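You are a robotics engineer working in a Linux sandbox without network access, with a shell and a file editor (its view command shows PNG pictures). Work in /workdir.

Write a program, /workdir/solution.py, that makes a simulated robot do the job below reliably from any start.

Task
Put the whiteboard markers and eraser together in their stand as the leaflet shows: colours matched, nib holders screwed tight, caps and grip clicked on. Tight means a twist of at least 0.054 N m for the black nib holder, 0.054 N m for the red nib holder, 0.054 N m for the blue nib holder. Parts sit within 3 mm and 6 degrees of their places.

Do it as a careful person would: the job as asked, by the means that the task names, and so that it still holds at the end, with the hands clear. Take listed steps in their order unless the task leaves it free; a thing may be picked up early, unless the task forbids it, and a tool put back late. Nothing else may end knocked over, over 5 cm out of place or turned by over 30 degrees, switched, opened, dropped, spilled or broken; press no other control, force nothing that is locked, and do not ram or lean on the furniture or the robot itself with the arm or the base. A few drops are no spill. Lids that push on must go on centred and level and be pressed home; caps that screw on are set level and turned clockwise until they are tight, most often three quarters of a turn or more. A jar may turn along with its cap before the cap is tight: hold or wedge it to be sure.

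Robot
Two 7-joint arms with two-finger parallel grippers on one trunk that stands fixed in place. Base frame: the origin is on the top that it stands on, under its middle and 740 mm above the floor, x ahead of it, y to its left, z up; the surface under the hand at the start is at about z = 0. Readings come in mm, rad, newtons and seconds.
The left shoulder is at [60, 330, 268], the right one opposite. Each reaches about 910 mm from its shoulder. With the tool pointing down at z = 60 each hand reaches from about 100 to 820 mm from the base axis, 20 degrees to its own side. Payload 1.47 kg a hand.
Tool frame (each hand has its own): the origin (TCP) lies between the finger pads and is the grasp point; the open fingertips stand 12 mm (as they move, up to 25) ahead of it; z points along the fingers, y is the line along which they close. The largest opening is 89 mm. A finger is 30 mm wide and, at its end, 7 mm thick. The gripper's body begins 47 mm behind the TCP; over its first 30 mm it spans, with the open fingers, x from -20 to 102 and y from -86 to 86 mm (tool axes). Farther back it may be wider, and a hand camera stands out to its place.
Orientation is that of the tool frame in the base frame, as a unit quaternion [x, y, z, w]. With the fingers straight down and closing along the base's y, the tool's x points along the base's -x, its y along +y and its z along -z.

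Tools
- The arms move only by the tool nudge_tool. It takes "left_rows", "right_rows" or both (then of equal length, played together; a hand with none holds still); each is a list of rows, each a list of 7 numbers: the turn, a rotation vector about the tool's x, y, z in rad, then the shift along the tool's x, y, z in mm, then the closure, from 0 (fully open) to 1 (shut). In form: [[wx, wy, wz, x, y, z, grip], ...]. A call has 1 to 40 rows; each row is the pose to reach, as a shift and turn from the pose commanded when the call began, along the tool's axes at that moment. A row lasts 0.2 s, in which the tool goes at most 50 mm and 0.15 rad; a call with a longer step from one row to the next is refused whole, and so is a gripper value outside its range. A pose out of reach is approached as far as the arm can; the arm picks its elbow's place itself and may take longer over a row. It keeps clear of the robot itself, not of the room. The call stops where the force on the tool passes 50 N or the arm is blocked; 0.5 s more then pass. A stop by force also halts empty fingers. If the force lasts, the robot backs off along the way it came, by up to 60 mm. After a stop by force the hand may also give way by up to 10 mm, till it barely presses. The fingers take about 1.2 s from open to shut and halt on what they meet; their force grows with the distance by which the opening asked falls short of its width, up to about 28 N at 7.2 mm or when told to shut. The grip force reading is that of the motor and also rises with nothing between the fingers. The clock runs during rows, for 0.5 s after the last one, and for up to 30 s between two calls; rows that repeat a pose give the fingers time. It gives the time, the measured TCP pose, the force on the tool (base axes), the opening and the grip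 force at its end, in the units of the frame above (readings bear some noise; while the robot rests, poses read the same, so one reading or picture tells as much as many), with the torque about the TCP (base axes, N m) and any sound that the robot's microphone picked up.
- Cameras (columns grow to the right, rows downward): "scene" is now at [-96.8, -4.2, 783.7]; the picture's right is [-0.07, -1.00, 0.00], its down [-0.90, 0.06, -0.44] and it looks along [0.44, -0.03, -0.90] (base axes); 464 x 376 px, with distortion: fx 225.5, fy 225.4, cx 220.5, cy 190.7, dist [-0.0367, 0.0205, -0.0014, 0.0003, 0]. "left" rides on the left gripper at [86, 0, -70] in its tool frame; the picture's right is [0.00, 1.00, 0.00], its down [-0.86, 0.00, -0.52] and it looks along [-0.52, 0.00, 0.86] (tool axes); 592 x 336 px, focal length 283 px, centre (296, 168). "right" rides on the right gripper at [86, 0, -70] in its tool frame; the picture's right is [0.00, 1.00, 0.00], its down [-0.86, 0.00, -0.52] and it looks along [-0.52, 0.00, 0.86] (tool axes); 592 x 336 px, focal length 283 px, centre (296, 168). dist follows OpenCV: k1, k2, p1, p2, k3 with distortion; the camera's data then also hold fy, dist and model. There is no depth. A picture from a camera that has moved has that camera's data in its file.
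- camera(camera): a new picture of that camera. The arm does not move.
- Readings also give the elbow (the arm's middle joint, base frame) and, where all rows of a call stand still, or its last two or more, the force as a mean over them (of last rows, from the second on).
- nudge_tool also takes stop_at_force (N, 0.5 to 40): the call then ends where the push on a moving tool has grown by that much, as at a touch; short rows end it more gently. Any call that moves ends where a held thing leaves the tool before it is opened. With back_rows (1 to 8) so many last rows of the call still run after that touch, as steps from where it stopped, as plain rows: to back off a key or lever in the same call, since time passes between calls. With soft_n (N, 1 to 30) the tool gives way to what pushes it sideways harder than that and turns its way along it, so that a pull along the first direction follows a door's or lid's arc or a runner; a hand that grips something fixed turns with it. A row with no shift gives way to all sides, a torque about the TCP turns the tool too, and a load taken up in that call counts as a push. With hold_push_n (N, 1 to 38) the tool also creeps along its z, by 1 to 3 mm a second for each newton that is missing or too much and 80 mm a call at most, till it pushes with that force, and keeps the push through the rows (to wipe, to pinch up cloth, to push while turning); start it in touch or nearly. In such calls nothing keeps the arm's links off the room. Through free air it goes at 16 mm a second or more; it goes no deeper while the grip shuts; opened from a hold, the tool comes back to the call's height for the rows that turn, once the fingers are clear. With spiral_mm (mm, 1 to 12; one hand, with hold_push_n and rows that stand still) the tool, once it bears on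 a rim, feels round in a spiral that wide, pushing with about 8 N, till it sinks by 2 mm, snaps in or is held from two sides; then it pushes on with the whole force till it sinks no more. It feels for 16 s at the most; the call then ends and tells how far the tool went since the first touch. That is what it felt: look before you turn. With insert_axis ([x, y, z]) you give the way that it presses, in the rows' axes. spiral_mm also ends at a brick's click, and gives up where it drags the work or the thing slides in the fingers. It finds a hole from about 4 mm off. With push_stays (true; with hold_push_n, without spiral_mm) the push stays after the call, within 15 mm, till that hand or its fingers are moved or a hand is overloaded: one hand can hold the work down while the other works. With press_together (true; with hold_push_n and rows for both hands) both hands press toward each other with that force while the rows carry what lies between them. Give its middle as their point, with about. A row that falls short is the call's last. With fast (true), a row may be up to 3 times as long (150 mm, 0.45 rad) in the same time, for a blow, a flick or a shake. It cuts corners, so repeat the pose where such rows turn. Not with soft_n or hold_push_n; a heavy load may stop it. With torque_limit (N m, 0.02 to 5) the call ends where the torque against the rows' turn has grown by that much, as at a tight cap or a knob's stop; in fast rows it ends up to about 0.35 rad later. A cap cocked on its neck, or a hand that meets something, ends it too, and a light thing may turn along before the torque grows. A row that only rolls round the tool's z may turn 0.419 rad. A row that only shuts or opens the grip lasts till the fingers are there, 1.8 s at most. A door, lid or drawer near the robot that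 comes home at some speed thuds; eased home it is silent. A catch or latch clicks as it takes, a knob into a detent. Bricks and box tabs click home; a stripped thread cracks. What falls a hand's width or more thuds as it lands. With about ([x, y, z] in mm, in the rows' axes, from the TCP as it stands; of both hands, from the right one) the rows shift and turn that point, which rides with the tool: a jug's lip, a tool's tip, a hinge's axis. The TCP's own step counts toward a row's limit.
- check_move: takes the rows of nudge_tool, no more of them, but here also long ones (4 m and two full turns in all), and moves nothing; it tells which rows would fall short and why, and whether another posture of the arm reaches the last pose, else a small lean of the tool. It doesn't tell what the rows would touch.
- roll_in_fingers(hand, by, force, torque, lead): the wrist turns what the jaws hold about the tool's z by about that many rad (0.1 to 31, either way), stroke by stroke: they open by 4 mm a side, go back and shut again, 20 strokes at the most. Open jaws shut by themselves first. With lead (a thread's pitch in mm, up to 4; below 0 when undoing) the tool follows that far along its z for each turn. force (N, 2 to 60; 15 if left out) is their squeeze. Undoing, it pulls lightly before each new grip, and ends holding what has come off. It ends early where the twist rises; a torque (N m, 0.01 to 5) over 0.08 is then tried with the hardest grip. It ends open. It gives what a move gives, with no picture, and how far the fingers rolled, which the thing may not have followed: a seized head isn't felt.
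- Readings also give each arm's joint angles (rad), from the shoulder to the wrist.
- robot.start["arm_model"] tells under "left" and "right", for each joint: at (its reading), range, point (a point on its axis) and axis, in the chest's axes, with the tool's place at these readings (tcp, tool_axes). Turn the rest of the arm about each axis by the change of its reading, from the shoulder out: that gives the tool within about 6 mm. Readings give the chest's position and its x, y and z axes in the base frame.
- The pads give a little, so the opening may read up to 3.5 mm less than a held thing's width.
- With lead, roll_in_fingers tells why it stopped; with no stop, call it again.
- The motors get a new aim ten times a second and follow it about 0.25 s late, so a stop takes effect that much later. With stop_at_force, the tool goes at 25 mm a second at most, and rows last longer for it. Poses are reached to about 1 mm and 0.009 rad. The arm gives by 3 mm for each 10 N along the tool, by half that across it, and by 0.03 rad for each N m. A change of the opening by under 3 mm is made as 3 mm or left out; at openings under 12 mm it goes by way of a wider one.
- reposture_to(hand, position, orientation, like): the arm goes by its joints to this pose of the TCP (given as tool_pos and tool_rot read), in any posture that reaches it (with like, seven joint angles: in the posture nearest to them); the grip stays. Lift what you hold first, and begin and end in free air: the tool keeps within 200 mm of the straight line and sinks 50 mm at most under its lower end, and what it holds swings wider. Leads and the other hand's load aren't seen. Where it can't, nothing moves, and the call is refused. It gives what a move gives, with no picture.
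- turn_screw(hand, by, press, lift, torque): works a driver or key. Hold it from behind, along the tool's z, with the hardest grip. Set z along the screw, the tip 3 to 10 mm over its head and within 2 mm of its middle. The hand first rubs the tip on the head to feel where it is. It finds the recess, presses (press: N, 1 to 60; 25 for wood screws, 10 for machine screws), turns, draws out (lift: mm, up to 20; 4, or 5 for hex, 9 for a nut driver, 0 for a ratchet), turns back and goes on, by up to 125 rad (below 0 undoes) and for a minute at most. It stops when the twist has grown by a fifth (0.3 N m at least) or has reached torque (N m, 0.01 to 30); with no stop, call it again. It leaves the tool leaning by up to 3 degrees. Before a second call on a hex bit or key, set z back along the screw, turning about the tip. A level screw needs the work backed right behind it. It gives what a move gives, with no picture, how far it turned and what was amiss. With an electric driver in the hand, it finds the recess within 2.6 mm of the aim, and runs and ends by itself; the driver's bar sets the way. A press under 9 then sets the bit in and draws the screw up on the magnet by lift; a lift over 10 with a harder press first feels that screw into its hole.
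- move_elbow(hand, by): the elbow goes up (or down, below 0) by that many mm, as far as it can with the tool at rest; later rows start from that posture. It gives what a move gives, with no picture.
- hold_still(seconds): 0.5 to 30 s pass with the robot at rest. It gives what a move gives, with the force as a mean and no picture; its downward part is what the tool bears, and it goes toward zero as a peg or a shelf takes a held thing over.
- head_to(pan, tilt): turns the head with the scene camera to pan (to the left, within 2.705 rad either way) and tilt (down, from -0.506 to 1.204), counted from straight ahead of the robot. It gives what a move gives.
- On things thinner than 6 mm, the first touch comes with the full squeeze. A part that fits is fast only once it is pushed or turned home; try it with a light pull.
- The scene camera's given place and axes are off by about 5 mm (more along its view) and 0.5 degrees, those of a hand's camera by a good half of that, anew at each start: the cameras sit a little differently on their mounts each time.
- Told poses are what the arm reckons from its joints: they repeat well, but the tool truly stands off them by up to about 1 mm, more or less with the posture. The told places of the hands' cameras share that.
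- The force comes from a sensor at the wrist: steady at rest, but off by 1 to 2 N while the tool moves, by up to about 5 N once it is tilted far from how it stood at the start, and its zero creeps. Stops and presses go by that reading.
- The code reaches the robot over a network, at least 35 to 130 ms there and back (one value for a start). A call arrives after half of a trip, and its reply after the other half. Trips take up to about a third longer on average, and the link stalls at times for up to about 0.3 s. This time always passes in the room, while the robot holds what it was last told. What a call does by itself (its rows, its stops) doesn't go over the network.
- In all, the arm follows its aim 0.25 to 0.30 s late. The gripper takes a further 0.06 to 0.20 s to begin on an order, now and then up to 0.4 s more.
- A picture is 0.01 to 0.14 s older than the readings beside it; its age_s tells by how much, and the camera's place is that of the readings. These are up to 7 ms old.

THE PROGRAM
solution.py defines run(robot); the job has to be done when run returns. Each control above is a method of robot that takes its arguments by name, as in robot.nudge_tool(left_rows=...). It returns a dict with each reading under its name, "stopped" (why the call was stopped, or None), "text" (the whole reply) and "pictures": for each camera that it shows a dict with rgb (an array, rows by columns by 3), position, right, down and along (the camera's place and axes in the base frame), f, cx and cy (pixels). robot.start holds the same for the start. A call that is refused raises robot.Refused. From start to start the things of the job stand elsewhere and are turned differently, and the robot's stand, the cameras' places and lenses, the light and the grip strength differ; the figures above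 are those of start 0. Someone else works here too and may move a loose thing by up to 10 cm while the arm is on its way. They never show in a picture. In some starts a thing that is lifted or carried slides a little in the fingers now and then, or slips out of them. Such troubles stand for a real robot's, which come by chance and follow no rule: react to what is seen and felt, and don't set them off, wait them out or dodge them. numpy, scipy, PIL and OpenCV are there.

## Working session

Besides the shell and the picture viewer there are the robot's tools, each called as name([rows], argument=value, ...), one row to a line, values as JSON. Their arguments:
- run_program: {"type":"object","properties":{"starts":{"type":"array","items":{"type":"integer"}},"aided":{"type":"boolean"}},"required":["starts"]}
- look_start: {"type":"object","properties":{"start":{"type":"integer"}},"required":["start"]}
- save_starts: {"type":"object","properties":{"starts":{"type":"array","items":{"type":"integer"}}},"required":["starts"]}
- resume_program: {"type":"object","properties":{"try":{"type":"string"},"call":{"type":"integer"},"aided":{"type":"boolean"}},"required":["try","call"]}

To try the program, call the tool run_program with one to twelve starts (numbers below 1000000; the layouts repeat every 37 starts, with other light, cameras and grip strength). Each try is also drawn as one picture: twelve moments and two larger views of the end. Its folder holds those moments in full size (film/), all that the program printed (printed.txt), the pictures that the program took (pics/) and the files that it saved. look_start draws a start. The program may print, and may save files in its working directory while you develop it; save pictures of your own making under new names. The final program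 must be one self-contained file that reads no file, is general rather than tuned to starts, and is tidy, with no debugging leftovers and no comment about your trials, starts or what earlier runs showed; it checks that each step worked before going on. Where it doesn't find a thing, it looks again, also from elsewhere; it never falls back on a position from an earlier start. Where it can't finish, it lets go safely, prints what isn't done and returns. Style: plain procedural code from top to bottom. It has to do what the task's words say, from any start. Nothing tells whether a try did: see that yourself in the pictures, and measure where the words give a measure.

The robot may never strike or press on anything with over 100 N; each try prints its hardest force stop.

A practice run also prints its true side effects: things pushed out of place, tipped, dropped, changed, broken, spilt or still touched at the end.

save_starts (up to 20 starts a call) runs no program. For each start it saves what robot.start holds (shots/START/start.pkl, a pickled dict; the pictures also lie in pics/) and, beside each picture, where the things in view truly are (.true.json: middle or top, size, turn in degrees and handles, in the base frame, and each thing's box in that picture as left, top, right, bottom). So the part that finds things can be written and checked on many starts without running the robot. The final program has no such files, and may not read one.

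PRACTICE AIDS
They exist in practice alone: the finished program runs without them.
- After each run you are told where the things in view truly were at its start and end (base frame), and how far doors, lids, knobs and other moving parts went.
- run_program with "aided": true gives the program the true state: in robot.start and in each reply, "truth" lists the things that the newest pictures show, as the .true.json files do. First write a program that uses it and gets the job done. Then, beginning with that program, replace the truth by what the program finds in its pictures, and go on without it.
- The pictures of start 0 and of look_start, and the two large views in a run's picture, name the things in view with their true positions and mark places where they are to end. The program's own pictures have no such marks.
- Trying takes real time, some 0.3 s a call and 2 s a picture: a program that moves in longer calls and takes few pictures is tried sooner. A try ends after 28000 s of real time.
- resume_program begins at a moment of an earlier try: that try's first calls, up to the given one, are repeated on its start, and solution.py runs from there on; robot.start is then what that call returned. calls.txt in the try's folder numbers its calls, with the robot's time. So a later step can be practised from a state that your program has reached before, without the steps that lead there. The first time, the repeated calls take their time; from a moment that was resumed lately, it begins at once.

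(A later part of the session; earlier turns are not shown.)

```bash
cd /workdir; cat src/10_geometry.py src/20_clearance.py
```

```text
"""Puts the whiteboard markers and the eraser together in their stand.

Lengths are in mm, angles in rad, forces in N. A pose is a 4 x 4 matrix in the base frame. The pose
of a part has its origin in the middle of the end that goes down, and its z toward the other end.
"""
import itertools
import re

import cv2
import numpy as np
from scipy.optimize import linear_sum_assignment
from scipy.spatial.transform import Rotation

# ---------------------------------------------------------------------------------------- the set

COLOURS = ("black", "red", "blue")
PARTS = [colour + " " + kind for kind in ("barrel", "cartridge", "nib holder", "cap") for colour in COLOURS] + ["pad", "grip"]
RESTS_ON = dict(zip(PARTS, ["stand"] * 3 + PARTS[:9] + ["stand", "pad"]))
# Round parts, as stacked pieces of (height, radius) rings.
PROFILE = {
    "barrel": [[(0, 10.5), (79, 10.5)], [(79, 8.5), (86, 8.5)]],
    "cartridge": [[(0, 6.0), (88, 6.0)]],
    "nib holder": [[(0, 10.5), (18, 10.5)], [(18, 7.0), (29, 7.0), (37, 3.0)], [(37, 2.6), (44, 1.2)]],
    "cap": [[(0, 10.5), (34.5, 10.5), (36, 9.0)]],
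}
BAND, WHITE_END = (43, 66), [(83, 6), (86, 6), (88, 4.5)]  # a barrel's label, a cartridge's upper end
IN_MOUTH = [(83, 4), (84, 4)]  # that part of a cartridge which hides its barrel's bore
BLOCK = {"stand": (300, 76, 36), "rack": (160, 96, 30), "pad": (100, 44, 14), "grip": (100, 44, 20)}
SOCKETS = {"black": (-120, 8), "red": (-62, 8), "blue": (-4, 8)}
LABEL_ROW, LABEL_SIZE, SOCKET_RADIUS = -24, (30, 14), 11.1
TRAY = (88, 0)
JOINT, BOSS = (35, 12), 4  # half the size of the pad's boss and of the grip's recess; the boss's height
SEAT = {"barrel": 8, "cartridge": 12, "nib holder": 88, "cap": 105, "pad": 31, "grip": 45}
ENTRANCE = {"barrel": 36, "cartridge": 94, "nib holder": 100, "cap": 132, "pad": 36, "grip": 49}
RESTS_HIGH = {"nib holder": 5, "cap": 1.4, "grip": 1.5}  # above its seat, till it is screwed or pressed
SEATED_WITHIN = {"barrel": 14, "cartridge": 4, "nib holder": 4, "cap": 8, "pad": 2.6, "grip": 1.4}
PITCH, RUN_DOWN, TIGHT = 1.6, 20, 0.054  # a nib holder's thread, the turn that runs it down, the twist in N m
COLLAR, STEM = 18, 14  # of a nib holder: the collar's height, the stem's thickness
RACK_ROWS = {"barrel": -28, "cartridge": 28}
RACK_COLUMNS, RACK_FLOOR = (-55, 0, 55), 5
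NIB_DROOP = np.radians(15)
LEAFLET_WIDTH, LEAFLET_FOOT, LEAFLET_TOP = 420, 193, (153, 265)
LEAFLET_MARGIN = 16  # blank along its lower edge
TINT = {"black": (0, 0, 0), "red": (1, -1, 0), "blue": (-1, 0, 1)}
BORE_SHADE = {"black": 0.335, "red": 0.6, "blue": 0.6}  # an end of a cap whose middle is darker against its rim is open
WOOD = np.array([1.30, 1.0, 0.64])

# -------------------------------------------------------------------------------------- the robot

HANDS = ("left", "right")
OTHER = {"left": "right", "right": "left"}
SIDE = {"left": 1, "right": -1}
SHOULDER = {"left": np.array([60.0, 330, 268]), "right": np.array([60.0, -330, 268])}
JOINT_SIGNS = {"left": np.array([-1.0, 1, -1, 1, -1, 1, -1]), "right": np.ones(7)}
LOWEST = np.array([-3.054, -2.024, -3.054, -0.052, -3.054, -1.658, -3.054])
HIGHEST = np.array([3.054, 2.059, 3.054, 3.159, 3.054, 3.106, 3.054])
OFFSETS = np.array([[0, 0, 0], [0, 0, 0], [0, 0, 293], [52.5, 0, 0], [-77.5, 0, 342.5], [0, 0, 0],
                    [-76, 0, 97], [0, 0, 149.8]])
FLANGE = np.diag([-1.0, -1, 1])
# Balls that cover the right arm: link, x, y, z, radius. The left arm is its mirror image.
ARM_BALLS = np.array([
    [0, 0, 0, -225, 52], [0, 0, 0, -180, 49], [0, 0, 0, -135, 49], [0, 0, -8, -90, 48],
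    [0, 0, -18, -45, 45], [0, 0, -10, 0, 48], [1, 0, 70, 0, 50], [1, 0, 80, 60, 42],
    [1, 0, 70, 125, 50], [1, 0, 10, 130, 50], [1, 0, 0, 180, 46], [2, 0, 0, -70, 46],
    [2, 22, 14, -38, 45], [2, 52, 20, 0, 47], [3, 0, -60, 0, 48], [3, -38, -72, 36, 42],
    [3, -77, -66, 76, 46], [3, -77, -5, 85, 47], [3, -77, 0, 150, 43], [4, 0, 0, -150, 42],
    [4, 0, -22, -110, 40], [4, 0, -50, -72, 32], [4, 0, -58, -36, 32], [4, 0, -48, 0, 40],
    [5, 0, 0, 0, 41], [5, -40, 0, 0, 41], [5, -76, 0, 0, 44], [5, -76, 0, 45, 44],
    [5, -76, 0, 82, 46]], float)
# Balls that cover the gripper's body and camera, in the tool frame: x, y, z, radius.
PALM_BALLS = np.array([[0, -22, -72, 31], [0, 22, -72, 31], [0, -15, -112, 38], [0, 15, -112, 38],
                       [-38, 0, -92, 23], [-38, 0, -110, 23], [58, 0, -98, 14], [93, 0, -82, 20]], float)
FULLY_OPEN = 88.7
LINK_MARGIN, MAST_MARGIN, BODY_MARGIN = 15, 12, 26  # kept to the things, to the mast and to the arms
CAUTIONS = (1.0, 0.73, 0.45)  # the shares of these margins that are tried in turn where room is short
UP = np.array([0.0, 0, 1])
CAMERA, CAMERA_TILT = (86, 0, -70), 0.66  # a hand camera's place, and its best line of sight from the tool's z
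NEAR, FAR = 330, 540  # how far off a camera places a part well, and how far off it still finds it
WELL_CALIBRATED = 0.8
MIDDLE = np.array([330.0, 0, 0])  # of the space in which both arms work

# ------------------------------------------------------------------------------ how things are held

ALL_ROUND = np.arange(24) * np.pi / 12
# Spots at which a part is tried on a rim, from the middle outward, and at which a thread is made to catch.
RIM_TAPS = np.array([(0.72 * k ** 0.5 * np.cos(2.4 * k), 0.72 * k ** 0.5 * np.sin(2.4 * k)) for k in range(24)])
THREAD_TAPS = np.array([(0, 0)] + [(radius * np.cos(angle), radius * np.sin(angle))
                                   for radius, stride in ((1.7, 5), (3.3, 3)) for angle in ALL_ROUND[::stride]])
TAP_SPREAD = {"cartridge": 1.25, "nib holder": 2.4, "cap": 2.4, "pad": 1, "grip": 1}
# So far off its seat, across and along the line of the fingers, a part surely lands on the rim.
ON_RIM = {"nib holder": (10, 0), "pad": (0, 5), "grip": (0, 5)}
HOVER, WAITS_ABOVE, FINGER_GAP, TABLE_GAP = 70, 18, 14, 1.8
# How far from a part's lower end the fingers begin, if it is taken lying.
FINGER_FOOT = {"barrel": 48, "cartridge": 60, "nib holder": -2, "cap": 2.5, "pad": 6.5, "grip": 5}
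# For a part that is taken standing: the height of the grasp on it, and its depth in the fingers.
UPRIGHT_GRASP = {"barrel": (62, 24), "cartridge": (81, 8), "nib holder": (9, 7), "cap": (26, 10)}
# For a round part that lies: penalty, the camera's heading from the part's upper end, lean. The
# fingers lean toward the lower end, so that they still point down when the part has been stood up.
LYING_GRASPS = ((0.0, np.pi, 0.62), (0.2, np.pi, 0.45), (0.6, np.pi, 0.25), (0.8, 0, -0.9), (1.0, np.pi, 0),
                (1.2, 0, -0.65), (2.0, 0, -0.35))

# ------------------------------------------------------------------------- what the program knows

now = {}      # the latest readings
opening = {}  # hand -> the opening that was last asked of it
held = {}     # hand -> (name of the part, its pose in the tool frame)
girth = {}    # hand -> the opening at which it gripped that part
things = {}   # name -> pose
room = {}     # table (outline) and wall (solid)
trust = {}    # name -> how good the sighting of a loose part was, from 0 to 1
last_seen = {}  # name -> where a thing that is missing was last
let_go_at = {}  # part -> where its middle was when it last left the fingers
seated = []   # the parts that have been put in their seats
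done = []     # the parts that are fast in their seats
oriented = {}  # cap or block -> how clearly its lower end was told from the upper one
sounds = []   # what was heard since the last part was taken
shunned = []  # the plans that the arms could not carry out
slots = {}    # part -> its place in the rack
racked = []   # the parts that still stand in the rack
tints = {}    # slot of the rack -> the sum of the colours that were seen in it
taken_upright = set()  # the parts that stood on end when they were last taken
mounting = {}  # camera -> correction of its told pose
calibration = dict.fromkeys(HANDS, 0.5)  # hand -> the share of the fingers' outline that bore this correction out
balance = {}  # camera -> colour gains
chance = np.random.default_rng(0)


def kind_of(name):
    return name.split(" ", 1)[1] if name.startswith(COLOURS) else name


def colour_of(name):
    return {"pad": "plain", "grip": "green"}.get(name, name.split(" ")[0])


def length_of(name):
    kind = kind_of(name)
    return PROFILE[kind][-1][-1][0] if kind in PROFILE else BLOCK[kind][2]


def thickness_of(name):
    kind = kind_of(name)
    return 2 * PROFILE[kind][0][0][1] if kind in PROFILE else BLOCK[kind][1]


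# --------------------------------------------------------------------------------------- geometry

def rotation_z(angle):
    c, s, o = np.cos(angle), np.sin(angle), np.zeros(np.shape(angle))
    return np.stack([c, -s, o, s, c, o, o, o, o + 1], -1).reshape(np.shape(angle) + (3, 3))


def rotation_y(angle):
    c, s, o = np.cos(angle), np.sin(angle), np.zeros(np.shape(angle))
    return np.stack([c, o, s, o, o + 1, o, -s, o, c], -1).reshape(np.shape(angle) + (3, 3))


def frame(position=(0, 0, 0), rotation=np.eye(3)):
    pose = np.eye(4)
    pose[:3, :3], pose[:3, 3] = rotation, position
    return pose


def shift(x=0.0, y=0.0, z=0.0):
    return frame((x, y, z))


def spin(angle):
    return frame(rotation=rotation_z(angle))


def tip_over(angle):
    return frame(rotation=rotation_y(angle))


def inverse(pose):
    return np.linalg.inv(pose)


def carry(pose, points):
    return np.asarray(points, float) @ pose[:3, :3].T + pose[:3, 3]


def turn_between(a, b):
    """The rotation vector from pose a to pose b, in a's axes."""
    return Rotation.from_matrix(a[:3, :3].T @ b[:3, :3]).as_rotvec()


def distance(a, b):
    return np.linalg.norm(a[:3, 3] - b[:3, 3])


def heading_of(vector):
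    return np.arctan2(vector[1], vector[0])


def pointing_down(point, heading, lean=0.0):
    """A tool pose whose camera faces the heading; the fingers lean that way by lean."""
    return frame(point, rotation_z(heading) @ rotation_y(-lean) @ np.diag([-1.0, 1, -1]))


def is_upright(pose):
    return pose[2, 2] > 0.9


def middle_of(name, pose=None):
    return carry(things[name] if pose is None else pose, (0, 0, length_of(name) / 2))


def lying(name, point, heading):
    """The pose of a part at rest on the table, its middle over the point."""
    kind = kind_of(name)
    if kind in BLOCK:
        return standing(point, heading)
    droop, height = (NIB_DROOP, 9.1) if kind == "nib holder" else (0.0, thickness_of(name) / 2)
    return (shift(point[0], point[1], height) @ spin(heading) @ tip_over(np.pi / 2 + droop)
            @ shift(z=-length_of(name) / 2))


def standing(point, heading=0.0):
    return shift(point[0], point[1]) @ spin(heading)


def ways_to_rest(name, point, heading):
    """The poses in which a block may rest, its middle over the point: flat, on either end or side, upside down."""
    length, width, height = BLOCK[name]
    turns = [(np.eye(4), height)] + [(tip_over(angle), length) for angle in (np.pi / 2, -np.pi / 2)]
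    turns += [(spin(angle) @ tip_over(np.pi / 2) @ spin(-angle), width) for angle in (np.pi / 2, -np.pi / 2)]
    turns += [(tip_over(np.pi), height)]
    return [standing(point, heading) @ shift(z=size / 2) @ turn @ shift(z=-height / 2) for turn, size in turns]


def level_of(name):
    """The height of what a part lies on."""
    if name in BLOCK:
        return middle_of(name)[2] - abs(things[name][2, :3]) @ BLOCK[name] / 2
    return middle_of(name)[2] - middle_of(name, lying(name, (0, 0), 0))[2]


def seat_of(name):
    """The pose in which a part has to end."""
    kind = kind_of(name)
    return things["stand"] @ shift(*(SOCKETS[colour_of(name)] if kind in PROFILE else TRAY), SEAT[kind])


def waiting_pose_of(name):
    """The pose of a part that is seated, but not yet screwed or pressed."""
    return shift(z=RESTS_HIGH.get(kind_of(name), 0)) @ seat_of(name)


def slot_of(name):
    return things["rack"] @ shift(*slots[name], RACK_FLOOR)


def in_hands():
    return [name for name, _ in held.values()]


# ------------------------------------------------------------------------------------- kinematics

def forward(hand, joints):
    """Origins and axes of the seven links and the tool, for one posture or many."""
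    q = np.asarray(joints, float) * JOINT_SIGNS[hand]
    axes = np.broadcast_to(np.eye(3), q.shape[:-1] + (3, 3))
    origin, origins, frames = SHOULDER[hand], [], []
    for i in range(7):
        origin = origin + axes @ OFFSETS[i]
        axes = axes @ (rotation_y if i % 2 else rotation_z)(q[..., i])
        origins.append(origin)
        frames.append(axes)
    origins.append(origin + axes @ OFFSETS[7])
    frames.append(axes @ FLANGE)
    return np.stack(origins, -2), np.stack(frames, -3)


def tool_at(hand, joints):
    origins, frames = forward(hand, joints)
    return frame(origins[7], frames[7])


def wrap(angle, lowest=-np.pi):
    return (angle - lowest) % (2 * np.pi) + lowest


def postures(hand, pose, reserve=0.12):
    """The postures that reach a pose, in closed form for each angle of the last joint."""
    q7 = np.radians(np.arange(-174, 175, 2.0))
    wrist_axes = pose[:3, :3] @ FLANGE @ rotation_z(-q7)
    wrist = carry(pose, -OFFSETS[7]) - wrist_axes @ OFFSETS[6] - SHOULDER[hand]
    upper_arm, forearm = OFFSETS[2] + OFFSETS[3], OFFSETS[4]
    a, b = np.linalg.norm(upper_arm), np.linalg.norm(forearm)
    bend = ((wrist ** 2).sum(1) - a * a - b * b) / (2 * a * b)
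    q4 = np.arccos(np.clip(bend, -1, 1)) + np.arcsin(upper_arm[0] / a) - np.arcsin(forearm[0] / b)
    from_elbow = rotation_y(-q4) @ upper_arm + forearm
    from_wrist = np.einsum("nji,nj->ni", wrist_axes, wrist)
    swing = from_elbow[:, 2] / np.hypot(from_wrist[:, 0], from_wrist[:, 2])
    possible = (bend > -1) & (bend < 0.96) & (abs(swing) < 1)
    found = []
    for wrist_flip in (1, -1):
        q6 = np.arctan2(-from_wrist[:, 0], from_wrist[:, 2]) + wrist_flip * np.arccos(np.clip(swing, -1, 1))
        q6 = wrap(q6, -2.4)
        rolled = np.einsum("nij,nj->ni", rotation_y(q6), from_wrist)
        q5 = wrap(heading_of(from_elbow.T) - heading_of(rolled.T))
        axes = wrist_axes @ rotation_y(-q6) @ rotation_z(-q5) @ rotation_y(-q4)
        for flip in (1, -1):
            q1 = np.arctan2(flip * axes[:, 1, 2], flip * axes[:, 0, 2])
            q2 = flip * np.arccos(np.clip(axes[:, 2, 2], -1, 1))
            q3 = np.arctan2(flip * axes[:, 2, 1], -flip * axes[:, 2, 0])
            found.append(np.stack([q1, q2, q3, q4, q5, q6, q7], -1)[possible])
    found = np.vstack(found) * JOINT_SIGNS[hand]
    return found[((found > LOWEST + reserve) & (found < HIGHEST - reserve)).all(1)]


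def strain(hand, many):
    """How awkward postures are: near the joints' ends, twisted, stretched, or with a low elbow."""
    used = (2 * many - LOWEST - HIGHEST) / (HIGHEST - LOWEST)
    elbow_height = forward(hand, many)[0][:, 3, 2]
    return ((used ** 6).sum(1) + 0.15 * (used[:, [0, 2, 4]] ** 2).sum(1) + ((565 - elbow_height) / 220) ** 2
            + np.clip(0.5 - many[:, 5], 0, 1) + 2 * np.clip(1.15 - many[:, 3], 0, 1))


# -------------------------------------------------------------------------------------- clearance
# A solid is a box with rounded edges, packed as one row: middle, axes, half sizes, radius.

def solid(pose, half, radius=0.0):
    return np.concatenate([pose[:3, 3], pose[:3, :3].ravel(), half, [radius]])


def rod(start, end, radius):
    start, end = np.array(start, float), np.array(end, float)
    along = end - start
    axes = rotation_z(heading_of(along)) @ rotation_y(np.arctan2(np.hypot(*along[:2]), along[2]))
    return solid(frame((start + end) / 2, axes), (0, 0, np.linalg.norm(along) / 2), radius)


def gaps(points, solids):
    """Signed distances, points by solids."""
    axes = solids[:, 3:12].reshape(-1, 3, 3)
    local = points @ np.hstack(axes) - np.einsum("mi,mij->mj", solids[:, :3], axes).ravel()
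    over = abs(local).reshape(len(points), -1, 3) - solids[:, 12:15]
    deepest = np.maximum(np.maximum(over[..., 0], over[..., 1]), over[..., 2])
    outside = np.maximum(over, 0)
    return np.sqrt(np.einsum("nmi,nmi->nm", outside, outside)) + np.minimum(deepest, 0) - solids[:, 15]


POLE = np.array([(-3.0, 0, 120), (-175, 0, 780)])
MAST = np.array([rod(*POLE, 20), solid(shift(-2, 0, 22), (16, 16, 0), 27),
                 rod((-2, 0, 40), (-2, 0, 85), 36), solid(shift(-12, 0, 110), (78, 16, 6), 8),
                 solid(shift(-145, 0, 790), (30, 30, 10), 50)])
FEET = np.array([part for x, y, _ in SHOULDER.values()
                 for part in (solid(shift(x, y, -30), (12, 12, 0), 56), rod((x, y, 25), (x - 85, y, 25), 24))])
COLUMN = {hand: rod(shoulder - 225 * UP, shoulder, 52)[None] for hand, shoulder in SHOULDER.items()}


def solids_of(name):
    kind, pose = kind_of(name), things[name]
    if kind == "leaflet":
        depth, height = LEAFLET_TOP
        board = pose @ shift(depth / 2, 0, height / 2) @ tip_over(np.arctan2(depth, height))
        return [solid(board, (3, LEAFLET_WIDTH / 2, np.hypot(depth, height) / 2), 8),
                solid(pose @ shift(0.75 * LEAFLET_FOOT, 0, 60), (LEAFLET_FOOT / 4, LEAFLET_WIDTH / 2, 60), 8)]
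    if kind in BLOCK:
        half, doubt = np.array(BLOCK[kind]) / 2, 2.5 * (kind == "rack")
        return [solid(pose @ shift(z=half[2] - doubt), half, 1.5 + doubt)]
    radius = thickness_of(name) / 2
    return [solid(pose @ shift(z=length_of(name) / 2), (0, 0, length_of(name) / 2 - radius / 2), radius + 1.5)]


def obstacles(skip=(), cautious=True):
    """The solids of all that is known; while a tall thing is missing, it may be anywhere on the table."""
    rows = [row for name in things if name not in skip for row in solids_of(name)]
    unknown = cautious and ("stand" not in things or (racked and "rack" not in things))
    return np.array(rows + [solid(shift(z=150 * bool(unknown) - 500), (5000, 5000, 500))] + room.get("walls", []))


def fingertips(width):
    """How far the fingertips stand ahead of the TCP."""
    return np.interp(width, (0, 21, 45, 62, FULLY_OPEN), (24.7, 25.3, 23.6, 20.9, 12.5))


def hand_balls(width, load=None):
    """Balls over the gripper and its load, in the tool frame: x, y, z, radius, room to keep."""
    tips, half = fingertips(width), width / 2
    finger = [(x, half + 3.5, tips - 3.5, 3.5, 0) for x in (-11.5, -4, 4, 11.5)]
    finger += [(x, half + 4, tips - 11, 4, 0) for x in (-11, 0, 11)]
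    finger += [(x, half + 6, tips - back, 6.5, 1) for x in (-9, 9) for back in (22, 33, 44)]
    root = np.array([0, half + 13, tips - 54, 13, 3])
    knuckle = np.array([0, 43 + 0.37 * width, -37 - 0.35 * width, 13, 3])
    finger = np.array(finger + [root, (root + knuckle) / 2, knuckle])
    balls = [np.c_[PALM_BALLS, np.full(len(PALM_BALLS), 5)], finger, finger * (1, -1, 1, 1, 1)]
    if load:
        name, grasp = load
        if kind_of(name) in BLOCK:
            radius, spots = 10, [(x, y, 10) for x in (-41, -14, 14, 41) for y in (-13, 13)]
        else:
            radius = thickness_of(name) / 2
            spots = [(0, 0, z) for z in np.linspace(radius, length_of(name) - radius, 6)]
        balls.append(np.c_[carry(grasp, spots), np.tile((radius, 0), (len(spots), 1))])
    return np.vstack(balls)


def hand_room(pose, balls, solids):
    """The least gap between the gripper alone and the solids, the mast and the arms' feet."""
    points = carry(pose, balls[:, :3])
    gap = gaps(points, np.vstack([solids, MAST, FEET])) - (balls[:, 3] + balls[:, 4])[:, None]
    return gap.min()


def arm_balls(hand, many, balls):
    """The centres (postures by balls by 3), radii and links of the balls over an arm and its hand."""
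    origins, frames = forward(hand, many)
    links = np.r_[ARM_BALLS[:, 0], np.full(len(balls), 7)].astype(int)
    local = np.vstack([ARM_BALLS[:, 1:4] * (1, -SIDE[hand], 1), balls[:, :3]])
    centres = origins[:, links] + np.einsum("nbij,bj->nbi", frames[:, links], local)
    return centres, np.r_[ARM_BALLS[:, 4], balls[:, 3]], links


def arm_solids(hand, joints=None):
    balls = np.vstack([PALM_BALLS, [(0, y, z, 36) for y in (-42, 42) for z in (-50, -8)]])
    posture = joints_of(hand) if joints is None else joints
    centres, radii, _ = arm_balls(hand, posture[None], balls)
    return np.array([solid(frame(centre), (0, 0, 0), radius) for centre, radius in zip(centres[0], radii)])


def least_gap(centres, radii, solids):
    """For each posture, the least gap between its balls and the solids."""
    middle = centres.mean(0)
    reach = np.linalg.norm(centres - middle, axis=2).max(0) + radii + 50
    close = gaps(middle, solids) < reach[:, None]
    if not close.any():
        return np.full(len(centres), 50.0)
    chosen = close.any(1)
    gap = gaps(centres[:, chosen].reshape(-1, 3), solids[close.any(0)]).min(1)
    return np.minimum((gap.reshape(len(centres), -1) - radii[chosen]).min(1), 50)


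def clearance(hand, many, balls, solids, other_arm, caution=1.0):
    """For each posture, the room that is left beyond the margins, to the room and to the robot."""
    centres, radii, links = arm_balls(hand, many, balls)
    margins = np.r_[np.where(ARM_BALLS[:, 0] > 1, caution * LINK_MARGIN, 0), balls[:, 4]]
    moving = links > 0
    to_room = least_gap(centres[:, moving], (radii + margins)[moving], solids)
    to_mast = least_gap(centres[:, moving], radii[moving], np.vstack([MAST, FEET])) - caution * MAST_MARGIN
    coarse, radii = (links < 7) | (radii > 12), radii + 6 * (radii < 15)
    to_other = least_gap(centres[:, moving], radii[moving], other_arm)
    first, second = np.nonzero((links[:, None] - links[None] >= 3) & (coarse | (np.arange(len(links)) % 3 == 0))[:, None])
    between = np.linalg.norm(centres[:, first] - centres[:, second], axis=2) - radii[first] - radii[second]
    near_wrist = (links[first] == 7) & (links[second] == 4)
    to_self = (between + 18 * near_wrist).min(1)
    return np.minimum(np.minimum(to_room, to_mast), np.minimum(to_other, to_self) - caution * BODY_MARGIN)
```

```bash
cd /workdir; cat src/50_planning.py; cat dev/t_rake.py
```

```text
# --------------------------------------------------------------------------------------- planning
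# A plan is (cost, hand, chain of postures, tool poses): the arm travels to the first pose and goes
# on to the others in straight lines.

def easiest(hands, choices, width, skip=(), caution=1.0):
    """The best plan for any of the hands through any of the lists of poses, or None."""
    balls, solids, plans = hand_balls(width), obstacles(skip), []
    for poses in choices:
        if all(hand_room(pose, balls, solids) > 0 for pose in poses[::-1]):
            found = [(reach(hand, poses, balls, solids, caution), hand) for hand in hands]
            plans += [(way[0], hand, way[1], poses) for way, hand in found if way]
    return min(plans, key=lambda plan: plan[0], default=None)


def plan_view(point, away, slants, headings=ALL_ROUND[::2], hands=HANDS, skip=()):
    """The best plan to see a point from that far off, along a line that nothing crosses."""
    blockers = np.vstack([obstacles(skip, cautious=False), MAST, FEET, *COLUMN.values()])
    choices = []
    for slant, heading in itertools.product(slants, headings):
        line = point - np.linspace(25, away, 30)[:, None] * pointing_down(point, heading, slant)[:3, 2]
        if gaps(line, blockers).min() > 12:
            choices.append([pointing_down(line[-1], heading, slant - CAMERA_TILT) @ inverse(frame(CAMERA))])
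    return easiest(hands, choices, FULLY_OPEN)


def finger_corners(tool, name):
    return carry(tool, box((-15, 15), [0], [fingertips(thickness_of(name))]))


def lowered(tool, name, height):
    """The tool pose, moved up or down till the lowest corner of its fingers is at the height."""
    return shift(z=height - finger_corners(tool, name)[:, 2].min()) @ tool


def pinching(name, point, heading, lean, height):
    """A tool pose whose fingers reach down to the height and bear on the part around the point."""
    offset = shift(-np.clip(20 * lean, -15, 15), 0, -fingertips(thickness_of(name)))
    return lowered(pointing_down(point, heading, lean) @ offset, name, height)


def span_of(name, tool):
    """The opening that lets the fingers of a tool pose pass a part."""
    return 2 * abs(carry(inverse(tool), np.vstack(body_of(name)))[:, 1]).max() + FINGER_GAP


def block_grasps_of(name, foot):
    """The ways to take a block with the fingers ending so far above its bottom.

    One that isn't flat and right way up is taken aslant near an end: a quarter turn of the hand then
    sets it on end, or from there lays it flat.
    """
    pose = things[name]
    leans, spots = (0, -0.2, 0.2, -0.4, 0.4, -0.65, 0.65), (0, -18, 18, -34, 34)
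    if not is_upright(pose):
        leans, spots = (-0.8, -0.65, -0.95, 0, 0.3), (18, 34)
    if abs(pose[2, 0]) < 0.9:
        pose = shift(z=level_of(name)) @ standing(middle_of(name), heading_of(pose[:3, 0]))
    ways = [(3 * abs(lean - leans[0]) + max(lean, 0) + abs(along) / 40,
             [pose @ spin(turn) @ pinching(name, (along, 0, 0), 0, lean, foot) for turn in (0, np.pi)])
            for lean in leans for along in spots]
    return sorted(ways, key=lambda way: way[0])


def grasps_of(name):
    """The ways to take a part, as it rests now, for seating: (penalty, tool poses that hold it alike)."""
    kind, pose = kind_of(name), things[name]
    if kind in BLOCK:
        return block_grasps_of(name, FINGER_FOOT[kind]) if is_upright(pose) and level_of(name) < 5 else []
    if is_upright(pose):
        height, depth = UPRIGHT_GRASP[kind]
        forms = [(lean, 0, depth) for lean in (0, -0.3, 0.3, -0.6, -0.85, 0.6, 0.85)]
        forms += [(lean, 7 * np.sign(lean), 6) for lean in (-0.6, -0.85, 0.6, 0.85)]  # by the fingers' corner
        return [(1.5 * abs(lean) + max(lean, 0) + abs(aside) / 7,
                 [pointing_down(carry(pose, (0, 0, height)), heading, lean) @ shift(aside, 0, depth - fingertips(thickness_of(name)))
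                  for heading in ALL_ROUND]) for lean, aside, depth in forms]
    ways, along = [], np.array([*pose[:2, 2], 0])
    for penalty, turn, lean in LYING_GRASPS:
        tool = pinching(name, pose[:3, 3], heading_of(along) + turn, lean, level_of(name) + TABLE_GAP)
        excess = carry(inverse(pose), finger_corners(tool, name))[:, 2].min() - FINGER_FOOT[kind]
        ways.append((penalty, [shift(*(-excess * along / (along @ along))) @ tool]))
    return ways


def plain_grasps_of(name):
    """The ways to take a part just to move it."""
    kind, pose = kind_of(name), things[name]
    if kind in BLOCK:
        return block_grasps_of(name, TABLE_GAP + 1)
    if is_upright(pose):
        return grasps_of(name)
    forms = [(0, skew) for skew in (0, -0.25, 0.25, -0.5, 0.5, -0.8, 0.8, -1.1, 1.1, -1.3, 1.3)]
    forms += [(along, 0) for along in (-26, 26) if name in slots]
    ways = [(abs(lean) + 3 * abs(skew) + abs(along) / 100,
             [pinching(name, carry(pose, (0, 0, PROFILE[kind][0][1][0] / 2 + along)), heading_of(pose[:3, 2]) + turn + skew,
                       lean, level_of(name) + TABLE_GAP) for turn in (0, np.pi)])
            for lean in (0, -0.3, 0.3, -0.6, 0.6, 0.72, -0.9, -1.15) for along, skew in forms]
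    return sorted([way for way in ways if span_of(name, way[1][0]) < FULLY_OPEN - 4], key=lambda way: way[0])


def seating(name, tool):
    """From the tool pose that has a held part in its seat: the poses to come by, to wait at and to let go."""
    kind = kind_of(name)
    let_go = shift(z=RESTS_HIGH.get(kind, 0)) @ tool
    if kind == "cartridge":
        let_go = lowered(tool, name, ENTRANCE[kind] + 3)
    return [shift(z=ENTRANCE[kind] + above - SEAT[kind]) @ tool for above in (55, WAITS_ABOVE)] + [let_go]


def plan_seating(hand, name, grasp):
    turns = (0, np.pi) if kind_of(name) in BLOCK else ALL_ROUND
    choices = [seating(name, seat_of(name) @ spin(turn) @ inverse(grasp)) for turn in turns]
    return easiest([hand], choices, thickness_of(name) + FINGER_GAP, [name])


def plan_pick(name, to_seat=True, seatings=None, caution=1.0):
    """The best plan to take a part, if need be so that the same hand can seat it; or None."""
    best, seatings = None, {} if seatings is None else seatings
    for way, (penalty, tools) in enumerate(grasps_of(name) if to_seat else plain_grasps_of(name)):
        approaches = [[[shift(z=HOVER) @ tool, tool] for tool in tools]]
        if name not in racked:
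            approaches.append([[tool @ shift(z=-HOVER), tool] for tool in tools])
        for hand, choices in itertools.product(HANDS, approaches):
            limit = (best[0] if best else np.inf) - penalty - 0.3 * (choices is not approaches[0])
            pick = limit > 0.6 and easiest([hand], choices, span_of(name, tools[0]), [name], caution)
            if not pick or pick[0] + 0.3 > limit:
                continue
            if to_seat and (hand, way) not in seatings:
                seatings[hand, way] = plan_seating(hand, name, inverse(pick[3][1]) @ things[name])
            place = seatings[hand, way] if to_seat else pick
            if place and pick[0] + place[0] < limit:
                best = (penalty + pick[0] + place[0], *pick[1:])
                CHOICE[0] = (round(penalty, 2), round(pick[0], 2), round(place[0], 2))  # dbg
    return best


def plan_move(name):
    """The best plan to take a part just to move it, with less room to spare if need be; or None."""
    return next(filter(None, (plan_pick(name, to_seat=False, caution=caution) for caution in CAUTIONS)), None)


def ways_out(name):
    """Strokes of a fingertip that would free a part, the best first: (start, move), behind the part or on its top."""
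    body, middle, ways = np.vstack(body_of(name)), middle_of(name), []
    around = np.vstack([row for other in things if other != name for row in solids_of(other)] + [MAST, FEET])
    axis = heading_of(things[name][:3, 0 if name in BLOCK or is_upright(things[name]) else 2])
    travels = np.array([0, 15, 30, 45, 60, 90, 130])
    for turn in ALL_ROUND[::3]:
        ahead, aside = rotation_z(axis + turn)[:, :2].T
        spare = np.array([gaps(body + far * ahead, around).min() for far in travels])
        passable = np.cumprod((spare > spare[0] - 1.5) & over_table(middle + travels[:, None] * ahead, 40))
        gains = (spare - spare[0]) * passable - np.maximum(travels - 60, 0) / 4
        gain, far = gains.max(), travels[gains.argmax()]
        if gain > 6:
            behind = middle + (((body - middle) @ ahead).min() - 20) * ahead + (body[:, 2].min() + 3 - middle[2]) * UP
            ways += [(gain, behind + offset * aside, (far + 20) * ahead) for offset in (0, -6, 6)]
            if name in BLOCK or not is_upright(things[name]):
                top = middle + (body[:, 2].max() - 4 - middle[2]) * UP
                ways += [(gain / offset, top + offset * ahead, (far if name in BLOCK else 45) * ahead) for offset in (3, 8)]
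    return [way[1:] for way in sorted(ways, key=lambda way: -way[0])]


def plan_rake(name):
    """The best plan to get a part out of a nook with shut fingers, by pushing it or by rolling it under them."""
    for (start, move), caution in itertools.product(ways_out(name), CAUTIONS[::2]):
        tools = [lowered(pointing_down(start, heading, lean) @ shift(-15 * np.sign(lean), 0, -fingertips(0)), name, start[2])
                 for heading in ALL_ROUND[::2] + chance.random() for lean in (0, -0.35, 0.35, -0.7, 0.7, -1)]
        if start[2] < middle_of(name)[2]:
            tools = [tool for tool in tools if hand_room(tool, hand_balls(0), np.array(solids_of(name))) > 0]
        plan = easiest(HANDS, [[shift(z=35) @ tool, tool, shift(*move) @ tool] for tool in tools], 0, [name], caution)
        if plan:
            return plan
    return None


def table_cells(step):
    """Points on the table within reach, and how far each is from the things and the robot's feet."""
    xs = np.arange(-1000, 1301, step)
    cells = np.stack(np.meshgrid(xs, xs - 150, [10.0], indexing="ij"), -1).reshape(-1, 3)
    in_reach = np.min([np.linalg.norm((cells - SHOULDER[hand])[:, :2], axis=1) for hand in HANDS], 0) < 850
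    cells = cells[in_reach & over_table(cells)]
    solids = np.vstack([row for name in things for row in solids_of(name)] + [MAST, FEET])
    return cells, gaps(cells, solids).min(1)


def laid_pose(hand, point, heading):
    """How a held part can be set down: a round one as it was taken, a block as near to right way up as may be."""
    name, grasp = held[hand]
    if name not in BLOCK:
        return standing(point, heading) if name in taken_upright else lying(name, point, heading)
    return min(ways_to_rest(name, point, heading), key=lambda pose: max((pose @ inverse(grasp))[2, 2], -0.5))


def plan_laying(hand):
    """The best plan to set a held part down on a free spot from which it can be seated, or None."""
    name, grasp = held[hand]
    cells, spare = table_cells(60)
    for _, _, _, poses in shunned:
        spare = np.minimum(spare, np.linalg.norm((cells - poses[-1][:3, 3])[:, :2], axis=1))
    cells = cells[(spare > 70) & over_table(cells, 120)]
    cells = cells[np.argsort(np.linalg.norm(cells - MIDDLE, axis=1))]
    best, seatings = None, {}
    for count, cell in enumerate(cells[:60:2]):
        for heading in ALL_ROUND[::3] + chance.random():
            pose = laid_pose(hand, cell, heading)
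            tool = shift(z=0.5) @ pose @ inverse(grasp)
            plan = easiest([hand], [[shift(z=HOVER) @ tool, tool]], thickness_of(name) + FINGER_GAP)
            if plan and (not best or plan[0] + 1 < best[0]):
                things[name] = pose
                later = "stand" in things and plan_pick(name, name not in BLOCK or is_upright(pose), seatings)
                del things[name]
                cost = plan[0] + (later[0] if later else 8)
                best = (cost, *plan[1:]) if not best or cost < best[0] else best
        if best and best[0] < 1.6 + 0.25 * count:
            break
    return best


def plan_strokes(name):
    """The best plan to twist a nib holder: above it, then on it from a stroke's start to its end."""
    point = carry(seat_of(name), (0, 0, COLLAR + fingertips(STEM)))
    for caution, stroke in itertools.product(CAUTIONS, (4.1, 2.9, 2.1, 1.3)):
        choices = [[pointing_down(point + 50 * UP, heading)]
                   + [pointing_down(point, heading - turn) for turn in np.linspace(0, stroke, int(stroke / 0.45) + 2)]
                   + [pointing_down(point + 50 * UP, heading - stroke)] for heading in ALL_ROUND]
        plan = easiest(HANDS, choices, STEM + FINGER_GAP, [name], caution)
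        if plan:
            return plan
    return None


def plan_press(name):
    """The best plan to press on the middle of a part with shut fingers."""
    top = carry(seat_of(name), (0, 0, length_of(name)))
    for caution, leans in itertools.product(CAUTIONS, ([0], [-0.3, 0.3])):
        tools = [pointing_down(top, heading, lean) @ shift(-15 * np.sign(lean), 0, -fingertips(0))
                 for heading in ALL_ROUND for lean in leans]
        plan = easiest(HANDS, [[shift(z=45) @ tool, tool] for tool in tools], 0, [name, RESTS_ON[name]], caution)
        if plan:
            return plan
    return None


exec(open('/workdir/dev/env.py').read())
def topview(name, plan=None):
    im=np.full((700,700,3),255,np.uint8); c=middle_of(name)[:2]
    xs=np.arange(-175,175,0.5); P=np.stack(np.meshgrid(xs,xs,indexing='ij'),-1).reshape(-1,2)
    for z,col in((10,(150,150,150)),(60,(200,200,255))):
        pts=np.c_[c-P,np.full(len(P),z)]
        for nm,sol in [(n,np.array(solids_of(n))) for n in things]+[('m',MAST),('f',FEET)]:
            g=gaps(pts,sol).min(1).reshape(700,700)
            im[(g<0)&(g>-1.5 if z>10 else True)]=(0,160,0) if nm==name else col
    if plan:
        for p,col in zip(plan[3][1:],((0,0,255),(255,0,0))):
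            for b in hand_balls(0):
                q=carry(p,b[:3]); u=((c-q[:2])*2+350).astype(int)
                cv2.circle(im,(int(u[1]),int(u[0])),int(2*b[3]),col if q[2]<60 else (220,220,220),1)
    return im
if __name__=='__main__':
  ims=[]
  for f,name in eval(sys.argv[1]):
    v,d,T=loadx('/workdir/runs/'+f+'.pkl')
    for h in HANDS: opening[h]=88
    if name not in things: things[name]=T[name]
    t=time.time(); w=ways_out(name); p=plan_rake(name)
    print(f,name,things[name][:3,3].round(),things[name][:3,2].round(2),len(w),p and (round(p[0],1),p[1],(p[3][2]-p[3][1])[:3,3].round(),p[3][1][:3,3].round()),'move',bool(plan_move(name)),'%.0fs'%(time.time()-t))
    ims.append(topview(name,p))
  sheet(ims,2)
```

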